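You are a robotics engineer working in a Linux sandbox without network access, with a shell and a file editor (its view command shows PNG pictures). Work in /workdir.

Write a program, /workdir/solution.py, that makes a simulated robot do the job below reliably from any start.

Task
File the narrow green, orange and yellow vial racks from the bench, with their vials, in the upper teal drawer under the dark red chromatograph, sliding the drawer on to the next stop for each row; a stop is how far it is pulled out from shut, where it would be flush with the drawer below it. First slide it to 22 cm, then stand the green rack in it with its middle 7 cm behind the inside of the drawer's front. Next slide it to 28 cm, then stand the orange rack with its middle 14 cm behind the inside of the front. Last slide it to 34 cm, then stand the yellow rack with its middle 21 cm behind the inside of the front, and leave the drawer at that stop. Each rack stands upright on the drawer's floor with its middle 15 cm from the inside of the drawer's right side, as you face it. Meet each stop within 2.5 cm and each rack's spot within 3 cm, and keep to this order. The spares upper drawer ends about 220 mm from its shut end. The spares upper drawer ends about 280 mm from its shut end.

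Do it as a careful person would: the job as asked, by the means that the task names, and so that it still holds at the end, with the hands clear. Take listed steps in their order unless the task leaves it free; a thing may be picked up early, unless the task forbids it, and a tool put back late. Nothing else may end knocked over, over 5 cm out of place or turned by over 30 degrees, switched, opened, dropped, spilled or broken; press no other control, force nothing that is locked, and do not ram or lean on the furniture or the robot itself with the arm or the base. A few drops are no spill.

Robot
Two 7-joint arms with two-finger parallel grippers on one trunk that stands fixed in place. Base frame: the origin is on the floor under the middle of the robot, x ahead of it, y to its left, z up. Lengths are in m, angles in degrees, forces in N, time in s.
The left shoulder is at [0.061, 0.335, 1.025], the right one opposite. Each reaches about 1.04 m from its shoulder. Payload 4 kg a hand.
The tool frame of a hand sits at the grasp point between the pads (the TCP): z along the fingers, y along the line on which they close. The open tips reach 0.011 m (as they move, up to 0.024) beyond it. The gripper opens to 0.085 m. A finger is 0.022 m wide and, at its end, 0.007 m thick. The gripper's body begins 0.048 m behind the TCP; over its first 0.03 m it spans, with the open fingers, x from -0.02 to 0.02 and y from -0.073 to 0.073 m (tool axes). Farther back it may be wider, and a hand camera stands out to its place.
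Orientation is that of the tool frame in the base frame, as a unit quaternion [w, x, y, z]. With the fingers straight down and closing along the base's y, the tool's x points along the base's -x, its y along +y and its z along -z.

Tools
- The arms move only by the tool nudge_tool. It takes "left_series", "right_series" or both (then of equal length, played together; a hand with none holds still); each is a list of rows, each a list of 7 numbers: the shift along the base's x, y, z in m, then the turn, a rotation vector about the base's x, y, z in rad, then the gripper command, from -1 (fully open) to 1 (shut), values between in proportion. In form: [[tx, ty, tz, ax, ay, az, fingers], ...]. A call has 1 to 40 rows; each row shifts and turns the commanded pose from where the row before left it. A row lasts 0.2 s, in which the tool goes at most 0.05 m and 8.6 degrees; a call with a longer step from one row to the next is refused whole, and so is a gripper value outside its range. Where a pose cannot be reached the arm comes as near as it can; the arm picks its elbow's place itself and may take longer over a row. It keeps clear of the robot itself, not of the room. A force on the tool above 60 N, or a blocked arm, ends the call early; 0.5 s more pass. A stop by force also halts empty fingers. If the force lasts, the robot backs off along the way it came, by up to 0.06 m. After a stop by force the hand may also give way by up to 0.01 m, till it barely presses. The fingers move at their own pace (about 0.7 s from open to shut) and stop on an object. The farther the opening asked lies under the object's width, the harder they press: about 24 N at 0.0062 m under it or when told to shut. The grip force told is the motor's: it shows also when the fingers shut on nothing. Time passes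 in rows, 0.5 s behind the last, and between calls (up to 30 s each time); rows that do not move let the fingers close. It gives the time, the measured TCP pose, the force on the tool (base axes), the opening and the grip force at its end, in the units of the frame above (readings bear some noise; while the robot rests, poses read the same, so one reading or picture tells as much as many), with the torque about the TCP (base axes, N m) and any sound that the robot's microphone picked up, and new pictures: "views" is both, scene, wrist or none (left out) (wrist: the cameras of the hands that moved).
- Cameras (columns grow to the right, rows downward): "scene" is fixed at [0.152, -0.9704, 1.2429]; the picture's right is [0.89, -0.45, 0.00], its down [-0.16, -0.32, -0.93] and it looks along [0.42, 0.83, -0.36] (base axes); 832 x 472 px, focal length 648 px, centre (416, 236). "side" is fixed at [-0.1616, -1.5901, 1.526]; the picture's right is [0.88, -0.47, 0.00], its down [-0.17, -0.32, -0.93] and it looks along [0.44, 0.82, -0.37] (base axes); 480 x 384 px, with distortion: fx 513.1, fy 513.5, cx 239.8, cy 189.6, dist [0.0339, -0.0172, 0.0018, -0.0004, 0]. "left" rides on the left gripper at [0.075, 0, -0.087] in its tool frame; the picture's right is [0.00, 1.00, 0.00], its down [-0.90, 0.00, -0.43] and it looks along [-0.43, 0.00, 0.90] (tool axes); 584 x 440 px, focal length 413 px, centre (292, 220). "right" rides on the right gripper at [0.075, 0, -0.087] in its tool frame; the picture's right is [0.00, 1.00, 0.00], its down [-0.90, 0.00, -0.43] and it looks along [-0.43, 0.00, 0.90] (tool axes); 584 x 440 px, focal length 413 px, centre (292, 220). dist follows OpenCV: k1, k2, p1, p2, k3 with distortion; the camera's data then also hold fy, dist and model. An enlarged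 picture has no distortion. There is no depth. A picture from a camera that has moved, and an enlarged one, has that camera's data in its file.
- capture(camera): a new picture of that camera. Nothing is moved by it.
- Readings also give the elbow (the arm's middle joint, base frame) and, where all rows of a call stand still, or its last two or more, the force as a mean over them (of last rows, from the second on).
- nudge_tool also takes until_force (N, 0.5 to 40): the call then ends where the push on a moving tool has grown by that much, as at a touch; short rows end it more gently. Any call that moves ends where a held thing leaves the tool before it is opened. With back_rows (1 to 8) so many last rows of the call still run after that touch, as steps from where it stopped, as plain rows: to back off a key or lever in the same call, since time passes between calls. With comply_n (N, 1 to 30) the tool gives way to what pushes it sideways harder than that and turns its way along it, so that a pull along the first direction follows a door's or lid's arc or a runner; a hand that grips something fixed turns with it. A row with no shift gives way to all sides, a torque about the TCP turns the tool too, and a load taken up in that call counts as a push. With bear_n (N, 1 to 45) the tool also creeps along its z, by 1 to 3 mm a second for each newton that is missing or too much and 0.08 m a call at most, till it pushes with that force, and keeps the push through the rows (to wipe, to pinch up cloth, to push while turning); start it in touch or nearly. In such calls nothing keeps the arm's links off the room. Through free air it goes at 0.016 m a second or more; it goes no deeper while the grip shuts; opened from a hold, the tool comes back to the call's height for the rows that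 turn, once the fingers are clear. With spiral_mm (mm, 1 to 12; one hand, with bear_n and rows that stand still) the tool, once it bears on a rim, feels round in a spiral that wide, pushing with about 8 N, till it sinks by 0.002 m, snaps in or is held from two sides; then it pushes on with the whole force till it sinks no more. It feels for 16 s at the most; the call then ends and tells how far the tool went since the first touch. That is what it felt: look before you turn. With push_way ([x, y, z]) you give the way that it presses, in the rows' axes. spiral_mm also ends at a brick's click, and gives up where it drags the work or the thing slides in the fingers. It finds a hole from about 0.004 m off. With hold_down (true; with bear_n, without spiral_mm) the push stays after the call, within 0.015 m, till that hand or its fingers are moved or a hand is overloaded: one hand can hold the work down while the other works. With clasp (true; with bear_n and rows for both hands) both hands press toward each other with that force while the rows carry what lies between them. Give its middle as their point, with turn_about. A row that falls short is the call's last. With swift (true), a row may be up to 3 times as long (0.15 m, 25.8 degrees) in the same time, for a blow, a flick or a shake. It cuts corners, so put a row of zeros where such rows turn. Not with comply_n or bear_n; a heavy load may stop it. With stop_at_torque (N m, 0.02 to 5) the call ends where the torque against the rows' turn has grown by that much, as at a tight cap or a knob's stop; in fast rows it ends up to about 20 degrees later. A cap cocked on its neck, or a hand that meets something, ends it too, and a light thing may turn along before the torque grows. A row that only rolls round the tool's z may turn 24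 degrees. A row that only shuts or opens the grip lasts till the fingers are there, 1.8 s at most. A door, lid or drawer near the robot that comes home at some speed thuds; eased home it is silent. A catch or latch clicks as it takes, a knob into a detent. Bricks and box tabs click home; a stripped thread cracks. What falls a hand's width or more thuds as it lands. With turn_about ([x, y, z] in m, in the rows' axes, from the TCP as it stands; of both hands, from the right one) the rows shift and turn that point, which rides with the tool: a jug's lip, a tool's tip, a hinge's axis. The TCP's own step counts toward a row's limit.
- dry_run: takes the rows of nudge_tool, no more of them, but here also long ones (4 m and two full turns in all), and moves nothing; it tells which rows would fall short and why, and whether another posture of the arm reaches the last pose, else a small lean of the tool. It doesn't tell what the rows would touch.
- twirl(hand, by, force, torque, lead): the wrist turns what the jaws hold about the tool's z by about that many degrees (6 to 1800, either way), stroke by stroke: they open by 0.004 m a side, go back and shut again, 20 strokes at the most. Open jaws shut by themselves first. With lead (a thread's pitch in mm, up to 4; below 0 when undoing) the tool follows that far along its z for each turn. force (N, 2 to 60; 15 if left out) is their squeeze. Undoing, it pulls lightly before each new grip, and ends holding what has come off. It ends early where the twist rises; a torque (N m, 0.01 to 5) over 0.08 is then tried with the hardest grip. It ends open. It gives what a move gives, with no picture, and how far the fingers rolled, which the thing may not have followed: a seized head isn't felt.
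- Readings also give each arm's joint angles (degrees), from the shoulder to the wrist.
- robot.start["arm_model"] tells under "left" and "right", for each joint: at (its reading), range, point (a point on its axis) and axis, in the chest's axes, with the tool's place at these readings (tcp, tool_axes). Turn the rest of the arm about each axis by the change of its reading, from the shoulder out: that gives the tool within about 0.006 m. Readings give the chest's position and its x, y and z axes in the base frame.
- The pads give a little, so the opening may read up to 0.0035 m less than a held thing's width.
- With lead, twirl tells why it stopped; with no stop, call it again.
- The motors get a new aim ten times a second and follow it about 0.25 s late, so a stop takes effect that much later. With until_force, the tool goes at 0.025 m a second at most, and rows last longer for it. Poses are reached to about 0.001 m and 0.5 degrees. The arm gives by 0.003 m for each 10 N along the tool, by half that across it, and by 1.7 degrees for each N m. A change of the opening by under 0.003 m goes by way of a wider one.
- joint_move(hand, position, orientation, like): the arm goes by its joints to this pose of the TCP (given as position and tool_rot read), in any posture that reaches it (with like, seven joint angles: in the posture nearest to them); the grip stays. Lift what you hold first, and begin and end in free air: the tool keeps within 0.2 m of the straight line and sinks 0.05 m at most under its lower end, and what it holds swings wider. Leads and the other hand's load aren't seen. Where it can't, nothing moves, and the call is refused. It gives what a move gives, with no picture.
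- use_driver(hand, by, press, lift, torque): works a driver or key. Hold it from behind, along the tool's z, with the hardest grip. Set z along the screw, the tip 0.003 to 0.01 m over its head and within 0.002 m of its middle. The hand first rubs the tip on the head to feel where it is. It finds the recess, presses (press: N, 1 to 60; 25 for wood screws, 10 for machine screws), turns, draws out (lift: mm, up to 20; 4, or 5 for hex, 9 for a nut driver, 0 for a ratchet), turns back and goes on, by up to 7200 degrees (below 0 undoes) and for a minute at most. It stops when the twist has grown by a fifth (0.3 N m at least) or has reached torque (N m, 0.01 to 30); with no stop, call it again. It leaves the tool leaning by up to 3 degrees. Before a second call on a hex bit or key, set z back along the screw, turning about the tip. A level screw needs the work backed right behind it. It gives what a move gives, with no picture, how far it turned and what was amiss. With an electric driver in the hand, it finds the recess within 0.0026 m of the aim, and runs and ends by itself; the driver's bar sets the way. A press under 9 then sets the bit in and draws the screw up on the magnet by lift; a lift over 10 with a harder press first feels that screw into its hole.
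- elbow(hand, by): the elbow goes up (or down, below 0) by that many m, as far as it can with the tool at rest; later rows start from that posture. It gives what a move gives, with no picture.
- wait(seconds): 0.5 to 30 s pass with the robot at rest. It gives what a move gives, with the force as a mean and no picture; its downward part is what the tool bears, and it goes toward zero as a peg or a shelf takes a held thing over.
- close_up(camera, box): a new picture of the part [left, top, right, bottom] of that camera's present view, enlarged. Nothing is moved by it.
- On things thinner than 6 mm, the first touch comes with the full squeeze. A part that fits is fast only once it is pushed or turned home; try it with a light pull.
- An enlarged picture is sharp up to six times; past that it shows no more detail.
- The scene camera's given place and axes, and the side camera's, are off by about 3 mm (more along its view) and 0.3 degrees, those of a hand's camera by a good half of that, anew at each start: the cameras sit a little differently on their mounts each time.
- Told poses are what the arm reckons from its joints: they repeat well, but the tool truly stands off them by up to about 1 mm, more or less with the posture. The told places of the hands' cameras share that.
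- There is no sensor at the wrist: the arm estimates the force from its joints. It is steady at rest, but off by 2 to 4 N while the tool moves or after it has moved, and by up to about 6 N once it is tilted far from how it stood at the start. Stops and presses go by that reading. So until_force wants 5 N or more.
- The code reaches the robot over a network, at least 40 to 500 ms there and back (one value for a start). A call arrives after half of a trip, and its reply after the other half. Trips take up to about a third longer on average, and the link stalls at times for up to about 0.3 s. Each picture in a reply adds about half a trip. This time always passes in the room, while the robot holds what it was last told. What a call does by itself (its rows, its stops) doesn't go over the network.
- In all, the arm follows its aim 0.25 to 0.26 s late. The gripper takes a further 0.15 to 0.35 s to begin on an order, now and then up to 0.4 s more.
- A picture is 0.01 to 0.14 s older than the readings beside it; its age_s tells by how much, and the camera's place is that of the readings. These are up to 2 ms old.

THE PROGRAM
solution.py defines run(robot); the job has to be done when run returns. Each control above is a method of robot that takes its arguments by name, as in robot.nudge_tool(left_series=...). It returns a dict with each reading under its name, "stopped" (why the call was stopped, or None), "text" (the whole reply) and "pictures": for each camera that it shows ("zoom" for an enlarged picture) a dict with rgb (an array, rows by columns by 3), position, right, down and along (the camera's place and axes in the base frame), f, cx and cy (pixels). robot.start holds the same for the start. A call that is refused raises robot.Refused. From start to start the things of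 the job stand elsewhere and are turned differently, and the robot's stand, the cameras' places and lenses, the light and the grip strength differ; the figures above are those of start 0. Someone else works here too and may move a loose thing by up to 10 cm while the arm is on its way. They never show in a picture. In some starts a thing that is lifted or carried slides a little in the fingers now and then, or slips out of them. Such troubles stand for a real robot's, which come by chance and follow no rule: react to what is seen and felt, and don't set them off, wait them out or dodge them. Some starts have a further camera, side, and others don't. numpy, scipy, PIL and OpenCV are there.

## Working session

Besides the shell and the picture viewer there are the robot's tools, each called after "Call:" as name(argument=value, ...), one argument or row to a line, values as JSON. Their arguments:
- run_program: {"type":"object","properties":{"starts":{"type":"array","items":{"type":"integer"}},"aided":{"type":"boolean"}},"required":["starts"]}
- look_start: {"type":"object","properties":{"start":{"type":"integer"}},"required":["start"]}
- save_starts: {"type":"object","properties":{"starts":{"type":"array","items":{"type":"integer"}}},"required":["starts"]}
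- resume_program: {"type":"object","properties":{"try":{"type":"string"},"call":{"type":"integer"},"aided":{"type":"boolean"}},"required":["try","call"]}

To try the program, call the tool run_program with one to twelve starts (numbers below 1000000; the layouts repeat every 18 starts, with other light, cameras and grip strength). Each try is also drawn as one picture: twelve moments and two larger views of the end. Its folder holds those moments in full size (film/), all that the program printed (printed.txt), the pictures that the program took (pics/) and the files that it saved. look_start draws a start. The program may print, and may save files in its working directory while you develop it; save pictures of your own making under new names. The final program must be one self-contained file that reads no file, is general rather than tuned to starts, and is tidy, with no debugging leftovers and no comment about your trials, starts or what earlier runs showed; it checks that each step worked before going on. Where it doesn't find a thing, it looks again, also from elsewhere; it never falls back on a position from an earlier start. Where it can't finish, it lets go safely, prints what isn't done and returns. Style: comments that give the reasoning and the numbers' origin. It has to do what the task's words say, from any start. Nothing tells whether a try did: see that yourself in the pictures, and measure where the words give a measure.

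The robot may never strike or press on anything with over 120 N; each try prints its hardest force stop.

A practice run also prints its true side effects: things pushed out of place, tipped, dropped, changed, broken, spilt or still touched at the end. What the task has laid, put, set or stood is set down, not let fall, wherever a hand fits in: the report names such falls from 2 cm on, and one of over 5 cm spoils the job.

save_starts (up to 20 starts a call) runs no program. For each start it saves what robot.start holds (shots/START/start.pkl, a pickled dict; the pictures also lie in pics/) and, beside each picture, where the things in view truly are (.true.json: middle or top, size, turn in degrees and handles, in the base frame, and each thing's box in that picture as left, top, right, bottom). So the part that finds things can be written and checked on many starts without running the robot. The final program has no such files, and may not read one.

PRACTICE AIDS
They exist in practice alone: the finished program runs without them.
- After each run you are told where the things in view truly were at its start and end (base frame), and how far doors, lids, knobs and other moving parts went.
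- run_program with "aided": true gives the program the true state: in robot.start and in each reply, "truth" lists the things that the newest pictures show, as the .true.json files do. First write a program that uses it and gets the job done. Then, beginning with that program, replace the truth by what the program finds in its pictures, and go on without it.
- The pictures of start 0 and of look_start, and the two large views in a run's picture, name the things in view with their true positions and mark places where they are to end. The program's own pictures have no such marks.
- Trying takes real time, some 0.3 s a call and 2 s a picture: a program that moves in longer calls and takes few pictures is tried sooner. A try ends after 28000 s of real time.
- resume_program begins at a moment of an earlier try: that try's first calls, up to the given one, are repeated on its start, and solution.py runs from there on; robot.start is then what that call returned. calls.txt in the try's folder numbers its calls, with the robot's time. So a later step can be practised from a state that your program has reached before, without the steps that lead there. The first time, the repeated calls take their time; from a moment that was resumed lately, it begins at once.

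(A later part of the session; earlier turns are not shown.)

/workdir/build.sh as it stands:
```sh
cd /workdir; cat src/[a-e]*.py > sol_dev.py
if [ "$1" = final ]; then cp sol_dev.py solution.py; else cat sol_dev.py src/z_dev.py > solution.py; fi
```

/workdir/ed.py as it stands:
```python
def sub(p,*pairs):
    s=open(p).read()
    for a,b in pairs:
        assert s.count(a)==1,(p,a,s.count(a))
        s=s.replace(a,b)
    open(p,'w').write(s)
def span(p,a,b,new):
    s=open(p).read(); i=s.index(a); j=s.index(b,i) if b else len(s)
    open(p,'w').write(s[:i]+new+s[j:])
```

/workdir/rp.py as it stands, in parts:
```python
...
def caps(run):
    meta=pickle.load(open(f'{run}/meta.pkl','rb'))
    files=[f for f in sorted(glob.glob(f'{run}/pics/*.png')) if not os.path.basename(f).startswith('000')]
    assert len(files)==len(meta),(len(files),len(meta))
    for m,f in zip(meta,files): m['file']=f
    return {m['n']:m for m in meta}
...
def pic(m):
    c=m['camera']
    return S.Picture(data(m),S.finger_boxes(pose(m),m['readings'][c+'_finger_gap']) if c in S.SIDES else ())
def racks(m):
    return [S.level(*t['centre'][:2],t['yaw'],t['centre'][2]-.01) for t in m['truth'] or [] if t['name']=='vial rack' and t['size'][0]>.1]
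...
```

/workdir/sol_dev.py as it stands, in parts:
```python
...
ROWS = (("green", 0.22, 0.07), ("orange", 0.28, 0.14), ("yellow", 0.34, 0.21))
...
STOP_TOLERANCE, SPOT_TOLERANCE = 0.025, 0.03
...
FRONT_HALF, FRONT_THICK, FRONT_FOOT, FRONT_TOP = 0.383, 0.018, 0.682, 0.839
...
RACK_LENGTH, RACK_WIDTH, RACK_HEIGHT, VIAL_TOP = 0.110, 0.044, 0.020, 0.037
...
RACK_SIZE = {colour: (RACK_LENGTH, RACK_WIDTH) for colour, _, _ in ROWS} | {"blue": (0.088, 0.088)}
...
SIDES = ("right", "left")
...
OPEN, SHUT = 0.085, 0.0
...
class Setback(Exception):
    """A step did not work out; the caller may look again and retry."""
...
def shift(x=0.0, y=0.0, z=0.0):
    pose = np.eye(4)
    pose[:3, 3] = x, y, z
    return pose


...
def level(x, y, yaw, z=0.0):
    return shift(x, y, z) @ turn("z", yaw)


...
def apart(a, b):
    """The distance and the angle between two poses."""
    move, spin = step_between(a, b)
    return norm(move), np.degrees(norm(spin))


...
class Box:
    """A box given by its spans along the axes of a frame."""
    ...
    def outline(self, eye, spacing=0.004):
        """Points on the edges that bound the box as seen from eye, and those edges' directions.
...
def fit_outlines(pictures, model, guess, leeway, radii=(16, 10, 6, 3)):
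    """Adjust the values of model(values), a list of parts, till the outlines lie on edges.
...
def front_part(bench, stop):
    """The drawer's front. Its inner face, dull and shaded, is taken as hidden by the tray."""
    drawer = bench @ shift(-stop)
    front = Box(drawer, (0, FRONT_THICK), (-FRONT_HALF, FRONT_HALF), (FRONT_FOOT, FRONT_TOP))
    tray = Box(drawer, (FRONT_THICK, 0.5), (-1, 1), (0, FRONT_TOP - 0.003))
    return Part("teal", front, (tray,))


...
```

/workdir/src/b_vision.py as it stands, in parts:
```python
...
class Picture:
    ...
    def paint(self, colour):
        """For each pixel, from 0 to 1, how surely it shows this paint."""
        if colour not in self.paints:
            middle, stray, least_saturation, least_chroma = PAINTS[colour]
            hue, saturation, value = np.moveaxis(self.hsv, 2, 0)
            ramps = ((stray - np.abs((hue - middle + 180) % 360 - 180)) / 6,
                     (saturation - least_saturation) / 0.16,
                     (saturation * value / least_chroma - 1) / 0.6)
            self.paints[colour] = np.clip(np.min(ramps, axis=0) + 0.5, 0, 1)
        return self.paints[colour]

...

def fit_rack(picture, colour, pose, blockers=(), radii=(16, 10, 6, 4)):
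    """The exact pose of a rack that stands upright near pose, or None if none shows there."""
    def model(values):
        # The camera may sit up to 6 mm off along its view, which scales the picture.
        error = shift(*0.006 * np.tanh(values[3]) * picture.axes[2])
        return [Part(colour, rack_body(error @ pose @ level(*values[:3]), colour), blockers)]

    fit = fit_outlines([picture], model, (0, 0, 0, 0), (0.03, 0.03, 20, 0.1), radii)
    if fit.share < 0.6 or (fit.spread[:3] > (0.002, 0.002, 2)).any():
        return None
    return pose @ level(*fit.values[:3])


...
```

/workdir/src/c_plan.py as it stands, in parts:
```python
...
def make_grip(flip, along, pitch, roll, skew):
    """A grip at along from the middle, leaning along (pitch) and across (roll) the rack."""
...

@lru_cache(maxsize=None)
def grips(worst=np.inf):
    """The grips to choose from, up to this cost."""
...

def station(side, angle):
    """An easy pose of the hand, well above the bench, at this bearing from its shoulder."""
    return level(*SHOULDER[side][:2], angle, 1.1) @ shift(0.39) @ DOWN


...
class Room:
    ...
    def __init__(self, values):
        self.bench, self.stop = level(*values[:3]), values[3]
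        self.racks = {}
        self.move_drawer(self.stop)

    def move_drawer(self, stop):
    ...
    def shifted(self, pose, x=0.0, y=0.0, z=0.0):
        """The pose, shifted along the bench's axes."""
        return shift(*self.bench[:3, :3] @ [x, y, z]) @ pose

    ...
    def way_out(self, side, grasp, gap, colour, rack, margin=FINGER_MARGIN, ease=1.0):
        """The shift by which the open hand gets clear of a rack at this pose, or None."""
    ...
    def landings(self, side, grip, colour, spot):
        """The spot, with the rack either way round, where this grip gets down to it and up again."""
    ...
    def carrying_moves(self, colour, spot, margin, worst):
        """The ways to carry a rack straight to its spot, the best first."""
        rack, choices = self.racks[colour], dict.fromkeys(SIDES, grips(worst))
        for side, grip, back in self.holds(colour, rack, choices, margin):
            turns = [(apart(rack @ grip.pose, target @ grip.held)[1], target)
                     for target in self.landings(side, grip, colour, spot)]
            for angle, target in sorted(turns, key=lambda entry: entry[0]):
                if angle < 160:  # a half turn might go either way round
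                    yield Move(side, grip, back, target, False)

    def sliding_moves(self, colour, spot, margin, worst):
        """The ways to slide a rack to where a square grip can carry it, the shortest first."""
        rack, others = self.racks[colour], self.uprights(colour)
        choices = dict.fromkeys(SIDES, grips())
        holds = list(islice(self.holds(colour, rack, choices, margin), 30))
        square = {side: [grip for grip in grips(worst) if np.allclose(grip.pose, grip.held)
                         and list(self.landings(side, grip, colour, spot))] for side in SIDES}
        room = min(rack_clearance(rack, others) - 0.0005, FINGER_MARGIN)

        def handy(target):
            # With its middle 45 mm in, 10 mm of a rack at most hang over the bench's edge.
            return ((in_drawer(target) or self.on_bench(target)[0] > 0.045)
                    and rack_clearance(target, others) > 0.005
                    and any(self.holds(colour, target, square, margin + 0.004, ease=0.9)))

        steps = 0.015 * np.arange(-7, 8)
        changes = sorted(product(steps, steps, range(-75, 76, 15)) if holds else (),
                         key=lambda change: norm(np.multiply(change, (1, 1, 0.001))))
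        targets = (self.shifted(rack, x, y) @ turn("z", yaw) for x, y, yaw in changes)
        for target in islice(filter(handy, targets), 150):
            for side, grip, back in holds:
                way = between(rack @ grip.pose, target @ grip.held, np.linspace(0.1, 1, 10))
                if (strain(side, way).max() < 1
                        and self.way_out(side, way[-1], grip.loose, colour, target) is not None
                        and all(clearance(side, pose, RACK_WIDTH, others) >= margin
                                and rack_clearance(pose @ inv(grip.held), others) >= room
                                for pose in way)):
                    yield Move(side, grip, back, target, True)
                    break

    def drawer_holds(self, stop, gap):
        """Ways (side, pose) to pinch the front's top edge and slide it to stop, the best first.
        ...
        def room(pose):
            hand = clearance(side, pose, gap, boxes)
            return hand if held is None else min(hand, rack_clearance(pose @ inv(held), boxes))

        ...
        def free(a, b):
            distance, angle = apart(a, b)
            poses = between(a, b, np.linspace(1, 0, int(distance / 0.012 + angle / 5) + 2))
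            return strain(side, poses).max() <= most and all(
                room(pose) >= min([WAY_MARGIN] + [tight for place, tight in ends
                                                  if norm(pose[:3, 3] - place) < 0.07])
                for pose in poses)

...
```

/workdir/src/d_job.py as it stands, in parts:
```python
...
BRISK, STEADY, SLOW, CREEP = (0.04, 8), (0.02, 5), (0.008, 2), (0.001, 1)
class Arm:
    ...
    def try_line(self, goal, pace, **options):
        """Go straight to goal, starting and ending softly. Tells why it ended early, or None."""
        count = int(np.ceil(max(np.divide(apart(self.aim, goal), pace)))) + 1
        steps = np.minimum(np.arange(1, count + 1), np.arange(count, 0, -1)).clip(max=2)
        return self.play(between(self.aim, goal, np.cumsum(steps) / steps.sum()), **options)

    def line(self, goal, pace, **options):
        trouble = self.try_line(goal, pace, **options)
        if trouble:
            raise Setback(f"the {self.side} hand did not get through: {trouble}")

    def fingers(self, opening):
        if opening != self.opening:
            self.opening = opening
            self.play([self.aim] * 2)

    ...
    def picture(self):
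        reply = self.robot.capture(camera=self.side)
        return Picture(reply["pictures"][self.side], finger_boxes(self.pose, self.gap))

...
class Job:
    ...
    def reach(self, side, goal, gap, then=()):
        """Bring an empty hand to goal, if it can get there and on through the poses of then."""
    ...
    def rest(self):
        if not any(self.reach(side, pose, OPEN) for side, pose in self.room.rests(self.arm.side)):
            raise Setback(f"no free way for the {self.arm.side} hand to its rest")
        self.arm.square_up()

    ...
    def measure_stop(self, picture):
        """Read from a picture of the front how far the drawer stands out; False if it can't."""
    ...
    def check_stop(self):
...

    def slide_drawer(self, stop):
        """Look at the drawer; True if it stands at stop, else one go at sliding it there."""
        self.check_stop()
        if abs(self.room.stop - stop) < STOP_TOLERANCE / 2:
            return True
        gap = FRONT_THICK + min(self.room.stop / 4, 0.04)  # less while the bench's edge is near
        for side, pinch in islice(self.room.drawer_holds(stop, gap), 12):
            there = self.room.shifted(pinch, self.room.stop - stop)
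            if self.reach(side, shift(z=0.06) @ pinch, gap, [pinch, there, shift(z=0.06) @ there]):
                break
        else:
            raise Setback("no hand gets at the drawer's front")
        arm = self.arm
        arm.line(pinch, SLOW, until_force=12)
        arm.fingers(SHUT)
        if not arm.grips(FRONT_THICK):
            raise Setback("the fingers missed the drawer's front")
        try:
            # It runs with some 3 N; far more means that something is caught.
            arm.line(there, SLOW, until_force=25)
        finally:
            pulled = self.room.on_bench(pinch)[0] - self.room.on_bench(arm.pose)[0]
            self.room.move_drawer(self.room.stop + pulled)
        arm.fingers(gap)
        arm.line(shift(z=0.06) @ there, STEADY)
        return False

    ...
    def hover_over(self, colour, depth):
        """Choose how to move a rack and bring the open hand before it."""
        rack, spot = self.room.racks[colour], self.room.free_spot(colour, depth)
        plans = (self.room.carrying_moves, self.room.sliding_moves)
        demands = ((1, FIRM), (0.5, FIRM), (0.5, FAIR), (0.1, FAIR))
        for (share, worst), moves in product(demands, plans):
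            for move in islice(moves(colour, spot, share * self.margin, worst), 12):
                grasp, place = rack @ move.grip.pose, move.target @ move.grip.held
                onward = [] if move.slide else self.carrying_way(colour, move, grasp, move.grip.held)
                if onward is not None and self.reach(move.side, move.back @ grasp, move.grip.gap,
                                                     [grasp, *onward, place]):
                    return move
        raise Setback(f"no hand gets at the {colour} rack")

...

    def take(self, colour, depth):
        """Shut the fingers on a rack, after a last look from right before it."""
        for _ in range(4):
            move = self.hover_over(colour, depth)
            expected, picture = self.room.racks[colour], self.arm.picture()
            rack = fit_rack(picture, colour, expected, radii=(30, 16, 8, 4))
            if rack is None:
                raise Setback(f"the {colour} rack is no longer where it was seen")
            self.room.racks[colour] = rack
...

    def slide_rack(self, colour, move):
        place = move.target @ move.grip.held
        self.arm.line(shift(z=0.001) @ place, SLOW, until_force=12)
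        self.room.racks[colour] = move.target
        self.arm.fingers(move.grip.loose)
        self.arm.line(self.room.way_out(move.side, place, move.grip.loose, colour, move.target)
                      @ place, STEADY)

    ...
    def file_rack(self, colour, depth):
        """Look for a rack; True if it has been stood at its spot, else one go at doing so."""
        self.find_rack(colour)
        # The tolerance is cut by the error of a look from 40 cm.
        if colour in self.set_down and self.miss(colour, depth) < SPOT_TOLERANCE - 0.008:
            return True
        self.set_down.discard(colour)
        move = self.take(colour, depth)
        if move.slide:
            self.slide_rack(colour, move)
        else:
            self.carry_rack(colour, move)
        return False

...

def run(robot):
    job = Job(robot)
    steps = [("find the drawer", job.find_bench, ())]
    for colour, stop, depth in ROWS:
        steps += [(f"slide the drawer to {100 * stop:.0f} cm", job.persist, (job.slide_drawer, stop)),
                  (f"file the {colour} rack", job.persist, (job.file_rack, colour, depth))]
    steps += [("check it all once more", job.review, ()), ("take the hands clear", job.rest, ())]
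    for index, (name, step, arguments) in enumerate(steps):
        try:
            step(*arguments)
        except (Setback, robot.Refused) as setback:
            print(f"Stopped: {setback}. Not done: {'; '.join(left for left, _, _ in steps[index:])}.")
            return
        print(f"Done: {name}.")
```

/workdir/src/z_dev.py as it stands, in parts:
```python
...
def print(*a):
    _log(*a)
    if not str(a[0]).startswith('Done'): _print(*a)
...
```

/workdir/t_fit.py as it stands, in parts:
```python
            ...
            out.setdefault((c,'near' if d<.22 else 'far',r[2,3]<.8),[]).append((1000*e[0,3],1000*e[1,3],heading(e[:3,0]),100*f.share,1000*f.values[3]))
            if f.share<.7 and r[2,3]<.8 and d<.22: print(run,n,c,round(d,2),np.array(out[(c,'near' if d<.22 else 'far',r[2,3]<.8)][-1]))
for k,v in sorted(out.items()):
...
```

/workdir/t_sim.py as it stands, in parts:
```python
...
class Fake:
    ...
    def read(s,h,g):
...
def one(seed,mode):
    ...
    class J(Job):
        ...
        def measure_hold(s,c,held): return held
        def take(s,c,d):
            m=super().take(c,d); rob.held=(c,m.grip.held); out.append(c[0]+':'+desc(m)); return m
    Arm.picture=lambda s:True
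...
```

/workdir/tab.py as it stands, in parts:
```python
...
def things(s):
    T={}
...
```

View /workdir/pics/dbg.png

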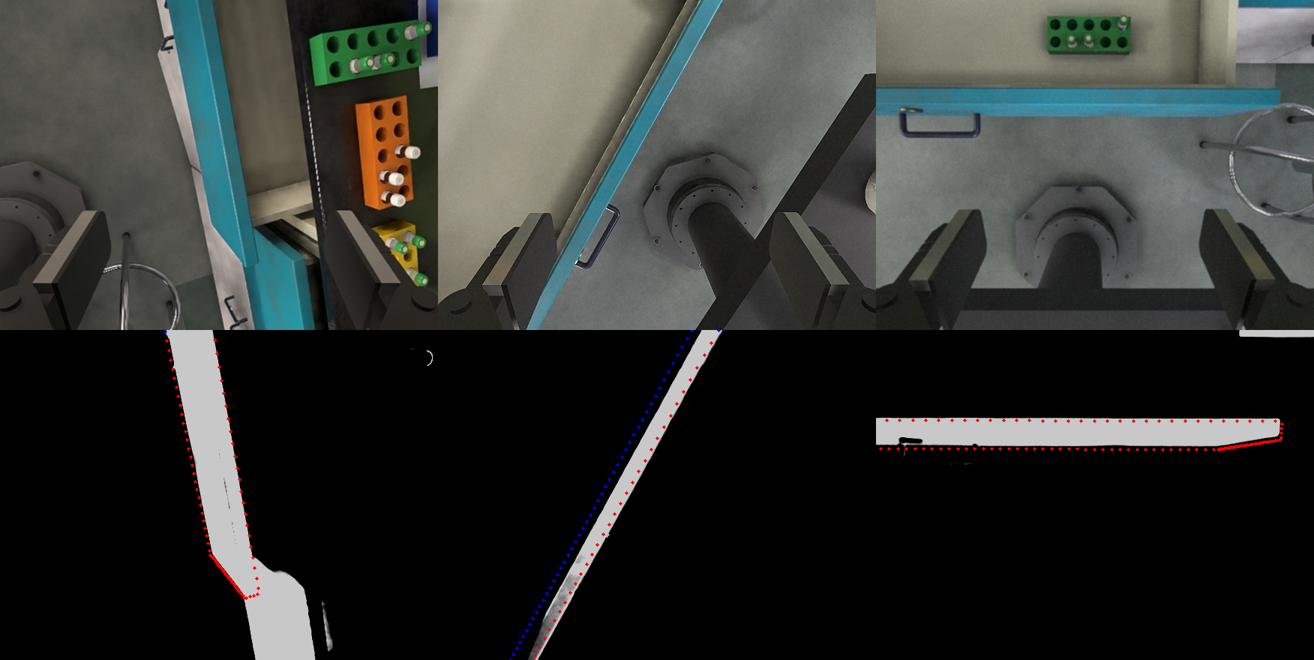

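```bash
cd /workdir && export OPENBLAS_NUM_THREADS=1 && cat > t_stop.py <<'E'
import re,sys
from rp import *
from sol_dev import *
from tab import things
E=[]
for run in sys.argv[1:]:
    s=int(run.split('start')[1]); L=open(run+'/log.txt').read().split('\n'); C=caps(run)
    ns=[(int(a.split()[0]),float(re.search(r'\[([\d.]+)',a).group(1))) for a,b in zip(L,L[1:]) if 'PIC' in a and re.match(r'   fit teal \[(\S+)\] ',b)]
    dr=[x for x in things(s%18) if x['name']=='spares upper drawer' and 'handles' in x][0]; h=dr['handles'][0]; B=level(h[0]+.108,h[1],0)
    for n,t in ns:
        p=pic(C[n]); row=[]
        for top in (0,1):
            def model(v):
                part=front_part(B,v[0])
                return [part._replace(blockers=(Box(B,(-1,1),(-1,1),(0,FRONT_TOP-.003)),)) if top else part]
            f=fit_outlines([p],model,[t+.008],[.03],(40,16,8,4)); row+=[1000*(t-f.values[0]),f.share,1000*f.spread[0]]
        E.append(row)
E=np.array(E); np.set_printoptions(precision=2,suppress=True)
print(len(E),'mean',E.mean(0),'sd',E.std(0),'min',E.min(0),'max',E.max(0),sep='\n')
E
python3 t_stop.py runs/009_* runs/010_*
```

```text
107
mean
[-0.11  0.91  0.16 -0.68  0.95  0.17]
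sd
[1.59 0.1  0.03 1.77 0.06 0.02]
min
[-4.25  0.56  0.1  -5.41  0.74  0.13]
max
[3.81 1.   0.22 2.45 1.   0.21]
```

```bash
cd /workdir && export OPENBLAS_NUM_THREADS=1 && python3 - <<'E'
from ed import *
sub('src/b_vision.py',('''            ramps = ((stray - np.abs((hue - middle + 180) % 360 - 180)) / 6,
                     (saturation - least_saturation) / 0.16,
                     (saturation * value / least_chroma - 1) / 0.6)
''','''            off_hue, chroma = np.abs((hue - middle + 180) % 360 - 180), saturation * value
            if colour in RACK_SIZE:  # a rack's mirror image has under a quarter of its chroma
                least_chroma = max(least_chroma, 0.26 * chroma[off_hue < stray].max(initial=0))
            ramps = ((stray - off_hue) / 6, (saturation - least_saturation) / 0.16,
                     (chroma / least_chroma - 1) / 0.6)
'''))
E
sh build.sh; sed -i 's/if f.share<.7 and r\[2,3\]<.8 and d<.22:/if f.share<.8 and r[2,3]>.8 and d<.22:/' t_fit.py; python3 t_fit.py runs/005_* runs/008_* runs/009_* > /tmp/a.txt & python3 t_fit.py runs/010_* > /tmp/b.txt; wait; cut -c1-130 /tmp/a.txt /tmp/b.txt
```

```text
runs/008_start33 146 yellow 0.2 [  0.7   0.7   0.1  76.7 113. ]
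('green', 'far', np.False_) 49 rms [5.  1.7 2.2] max [23.9  5.4 14.9] share [74.5 80.1 95.3] along [-1348.8   -41.8   750.1]
('green', 'far', np.True_) 117 rms [1.5 2.8 0.5] max [ 6.4 10.1  4.8] share [41.9 58.1 88.2] along [-146.3  163.1 1596.9]
('green', 'near', np.False_) 33 rms [1.5 1.2 0.3] max [3.3 2.9 0.7] share [80.2 94.3 97.7] along [-1675.4  -155.    301.5]
('green', 'near', np.True_) 8 rms [2.2 2.4 3.2] max [3.8 5.6 6.8] share [19.6 31.  68.5] along [  12.9  247.6 1213.9]
('orange', 'far', np.False_) 62 rms [ 1.6 14.2  3.4] max [ 4.9 49.1 23.8] share [33.7 90.8 96.5] along [-1618.7  -176.9    61.4]
('orange', 'far', np.True_) 62 rms [2.  2.3 2.2] max [10.3 11.4 13.5] share [ 3.5 57.7 93.2] along [-287.    82.5 1664.4]
('orange', 'near', np.False_) 22 rms [1.2 1.2 0.2] max [2.2 3.5 0.3] share [90.7 94.3 98.8] along [-1168.9    49.3   257.9]
('orange', 'near', np.True_) 6 rms [2.1 3.1 0.3] max [3.3 6.1 0.6] share [56.9 64.3 84.6] along [-830.9   92.7 2018.8]
('yellow', 'far', np.False_) 66 rms [ 3.9 11.   2.9] max [26.4 51.  23.6] share [34.7 75.6 84.9] along [-1286.5   -52.4   363.8]
('yellow', 'far', np.True_) 18 rms [5.7 5.6 6.8] max [23.2 22.9 28.9] share [10.7 85.  93.6] along [-131.1   37.3 1580. ]
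('yellow', 'near', np.False_) 18 rms [1.  1.  0.2] max [2.4 2.2 0.5] share [76.7 89.5 92.1] along [-679.2   23.1  486.5]
('yellow', 'near', np.True_) 4 rms [1.8 1.6 0.2] max [2.  2.6 0.3] share [90.7 91.  92.4] along [-659.3 -363.1  145.3]
runs/010_start44 155 yellow 0.18 [   5.     2.6    0.1   68.6 -664.8]
runs/010_start44 179 yellow 0.18 [   4.6    2.6    0.1   67.4 -570.7]
('green', 'far', np.False_) 26 rms [4.  2.3 2.9] max [10.8  7.2 14.5] share [62.9 80.2 97. ] along [-854.2  -40.9 1315.9]
('green', 'far', np.True_) 89 rms [1.8 2.6 0.5] max [4.9 9.8 2.9] share [50.  61.6 89.5] along [-163.4  101.9 1771. ]
('green', 'near', np.False_) 20 rms [1.9 1.4 0.2] max [3.3 2.8 0.4] share [81.4 95.  96.9] along [-467.5  -46.7  553.6]
('green', 'near', np.True_) 2 rms [3.  6.7 3.5] max [3.5 8.1 4.8] share [41.4 42.6 47.4] along [1501.6 1586.1 1670.5]
('orange', 'far', np.False_) 30 rms [ 1.9 12.2  0.3] max [ 5.3 49.2  1.2] share [39.5 90.2 96.5] along [-1346.3   -89.3    76.8]
('orange', 'far', np.True_) 43 rms [1.7 2.3 0.4] max [4.5 9.8 1.4] share [45.7 61.2 93.4] along [-852.6   18.2 1284.1]
('orange', 'near', np.False_) 15 rms [1.5 1.2 0.3] max [3.3 3.6 0.6] share [89.5 95.6 98.7] along [-1770.2   -61.    426.5]
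('orange', 'near', np.True_) 1 rms [2.4 0.6 0.3] max [2.4 0.6 0.3] share [94.4 94.4 94.4] along [-856.9 -856.9 -856.9]
('yellow', 'far', np.False_) 32 rms [3.7 7.7 6.9] max [18.5 31.8 29.4] share [29.1 76.7 86. ] along [-1554.1   -80.    138.9]
('yellow', 'far', np.True_) 11 rms [1.4 2.7 0.4] max [2.2 4.1 0.7] share [86.  87.2 90.7] along [  30.1  363.7 1268.3]
('yellow', 'near', np.False_) 15 rms [2.1 1.6 0.2] max [5.  3.2 0.4] share [67.4 76.9 92.1] along [-1675.4  -233.1   285.1]
```

```bash
cd /workdir && export OPENBLAS_NUM_THREADS=1 && python3 - <<'E'
from ed import *
sub('src/b_vision.py',('''            if colour in RACK_SIZE:  # a rack's mirror image has under a quarter of its chroma
                least_chroma = max(least_chroma, 0.26 * chroma[off_hue < stray].max(initial=0))
''','''            if colour in RACK_SIZE:
                # A rack's mirror image has a quarter of its chroma, so bright light asks for more.
                least_chroma = np.clip(0.28 * chroma[off_hue < stray].max(initial=0),
                                       least_chroma, 1.5 * least_chroma)
'''),
('''def fit_rack(picture, colour, pose, blockers=(), radii=(16, 10, 6, 4)):''','''def fit_rack(picture, colour, pose, blockers=(), radii=(16, 10, 6, 4), least_share=0.6):'''),
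('''if fit.share < 0.6 or''','''if fit.share < least_share or'''))
span('src/c_plan.py','@lru_cache(maxsize=None)\ndef grips','def station','''def all_grips():
    def both(*sizes):
        return sorted({sign * size for size in sizes for sign in (-1, 1)})

    pitches = both(0, 10, 20, 30, 40, 50)
    families = (([0], pitches, both(0, 4, 8), both(0, 10, 20, 28)),
                (both(0.012, 0.024, 0.034), pitches, both(0, 6), [0]),
                # Down to the last 5 mm of an end: beside a wall no more may stand free.
                (both(*np.arange(0.04, 0.063, 0.0015)), both(30, 40, 50, 60), [0], [0]))
    return [make_grip(*choice) for family in families for choice in product((0, 180), *family)]


''')
sub('src/c_plan.py',('''        self.racks = {}
''','''        self.racks = {}
        self.grips = all_grips()
'''),
('''        rack, choices = self.racks[colour], dict.fromkeys(SIDES, grips(worst))
''','''        rack = self.racks[colour]
        choices = dict.fromkeys(SIDES, [grip for grip in self.grips if grip.cost <= worst])
'''),
('''dict.fromkeys(SIDES, grips())''','''dict.fromkeys(SIDES, self.grips)'''),
('''        square = {side: [grip for grip in grips(worst) if np.allclose(grip.pose, grip.held)
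                         and list(self.landings(side, grip, colour, spot))] for side in SIDES}
''','''        square = {side: [grip for grip in self.grips
                         if grip.cost <= worst and np.allclose(grip.pose, grip.held)
                         and list(self.landings(side, grip, colour, spot))] for side in SIDES}
'''))
span('src/d_job.py','    def slide_drawer(self, stop):','        arm.fingers(SHUT)','''    def slide_drawer(self, stop):
        """True if the drawer is seen to stand at stop, else one go at sliding it there."""
        if abs(self.room.stop - stop) < STOP_TOLERANCE:
            self.check_stop()
            if abs(self.room.stop - stop) < STOP_TOLERANCE / 2:
                return True
        believed = self.room.stop
        gap = FRONT_THICK + min(believed / 4, 0.04)  # less while the bench's edge is near
        for side, pinch in islice(self.room.drawer_holds(stop, gap), 12):
            there = self.room.shifted(pinch, believed - stop)
            if self.reach(side, shift(z=0.06) @ pinch, gap, [pinch, there, shift(z=0.06) @ there]):
                break
        else:
            raise Setback("no hand gets at the drawer's front")
        arm = self.arm
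        if not self.measure_stop(arm.picture()):
            self.check_stop()
            raise Setback("the drawer's front was not under the fingers")
        pinch = self.room.shifted(pinch, believed - self.room.stop)
        arm.line(shift(z=0.06) @ pinch, STEADY)
        arm.line(pinch, SLOW, until_force=12)
''')
span('src/d_job.py','    def take(self, colour, depth):','    def slide_rack','''    def give_up(self, grip):
        """Strike off a grip that failed, so that the next go differs."""
        self.room.grips = [other for other in self.room.grips if other is not grip]

    def aim_at(self, colour, depth):
        """Hover before a rack till a last look from there bears out the chosen move."""
        for _ in range(4):
            move = self.hover_over(colour, depth)
            expected = self.room.racks[colour]
            # From this low, vials may hide a whole side of the outline.
            rack = fit_rack(self.arm.picture(), colour, expected, (), (30, 16, 8, 4), 0.5)
            if rack is None:
                self.give_up(move.grip)
                raise Setback(f"the {colour} rack does not show where it was seen before")
            self.room.racks[colour] = rack
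            back = self.room.way_out(move.side, rack @ move.grip.pose, move.grip.gap, colour, rack,
                                     margin=0.001, ease=1.05)
            if back is not None and np.less(apart(expected, rack), (0.012, 8)).all():
                return move
        raise Setback(f"no grip fits the {colour} rack")

    def take(self, colour, move):
        """Go in to a rack by feel and shut the fingers on it."""
        arm, grasp = self.arm, self.room.racks[colour] @ move.grip.pose
        arm.line(move.back @ grasp, STEADY)
        if arm.try_line(grasp, SLOW, until_force=7):
            if apart(arm.pose, grasp)[0] > 0.006:
                arm.line(move.back @ grasp, STEADY)
                self.give_up(move.grip)
                self.margin += 0.003
                raise Setback(f"the hand met something on its way in to the {colour} rack")
            # Nearly there will do; but the tips need 3 mm of room, as they advance in shutting.
            arm.line(arm.aim @ shift(z=-0.003), SLOW)
        self.taken_at = arm.aim
        arm.fingers(SHUT)
        if not arm.grips(RACK_WIDTH):
            arm.fingers(move.grip.gap)
            arm.line(move.back @ grasp, STEADY)
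            self.give_up(move.grip)
            self.margin /= 2
            raise Setback(f"the fingers did not close on the {colour} rack's sides")

''')
sub('src/d_job.py',('''        raise Setback(f"no hand gets at the {colour} rack")''','''        self.room.grips = all_grips()
        raise Setback(f"no hand gets at the {colour} rack")'''),
('''        move = self.take(colour, depth)
''','''        move = self.aim_at(colour, depth)
        self.take(colour, move)
'''))
span('src/d_job.py','def run(robot):',None,'''def run(robot):
    job = Job(robot)
    steps = [("find the drawer", job.find_bench)]
    for colour, stop, depth in ROWS:
        steps += [(f"slide the drawer to {100 * stop:.0f} cm", job.persist, job.slide_drawer, stop),
                  (f"file the {colour} rack", job.persist, job.file_rack, colour, depth)]
    steps += [("check it all once more", job.review), ("take the hands clear", job.rest)]
    for index, (name, step, *arguments) in enumerate(steps):
        try:
            step(*arguments)
        except (Setback, robot.Refused) as setback:
            print(f"Stopped: {setback}. Not done: {'; '.join(left[0] for left in steps[index:])}.")
            if job.room:
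                with suppress(Setback, robot.Refused):
                    job.rest()
            return
        print(f"Done: {name}.")
''')
sub('t_sim.py',('''        def take(s,c,d):
            m=super().take(c,d); rob''','''        def take(s,c,m):
            super().take(c,m); rob'''))
E
sh build.sh; grep -n "grips()" t_plan.py | head -3; timeout 500 python3 t_sim.py n 0 18
```

```text
18 of 18
```

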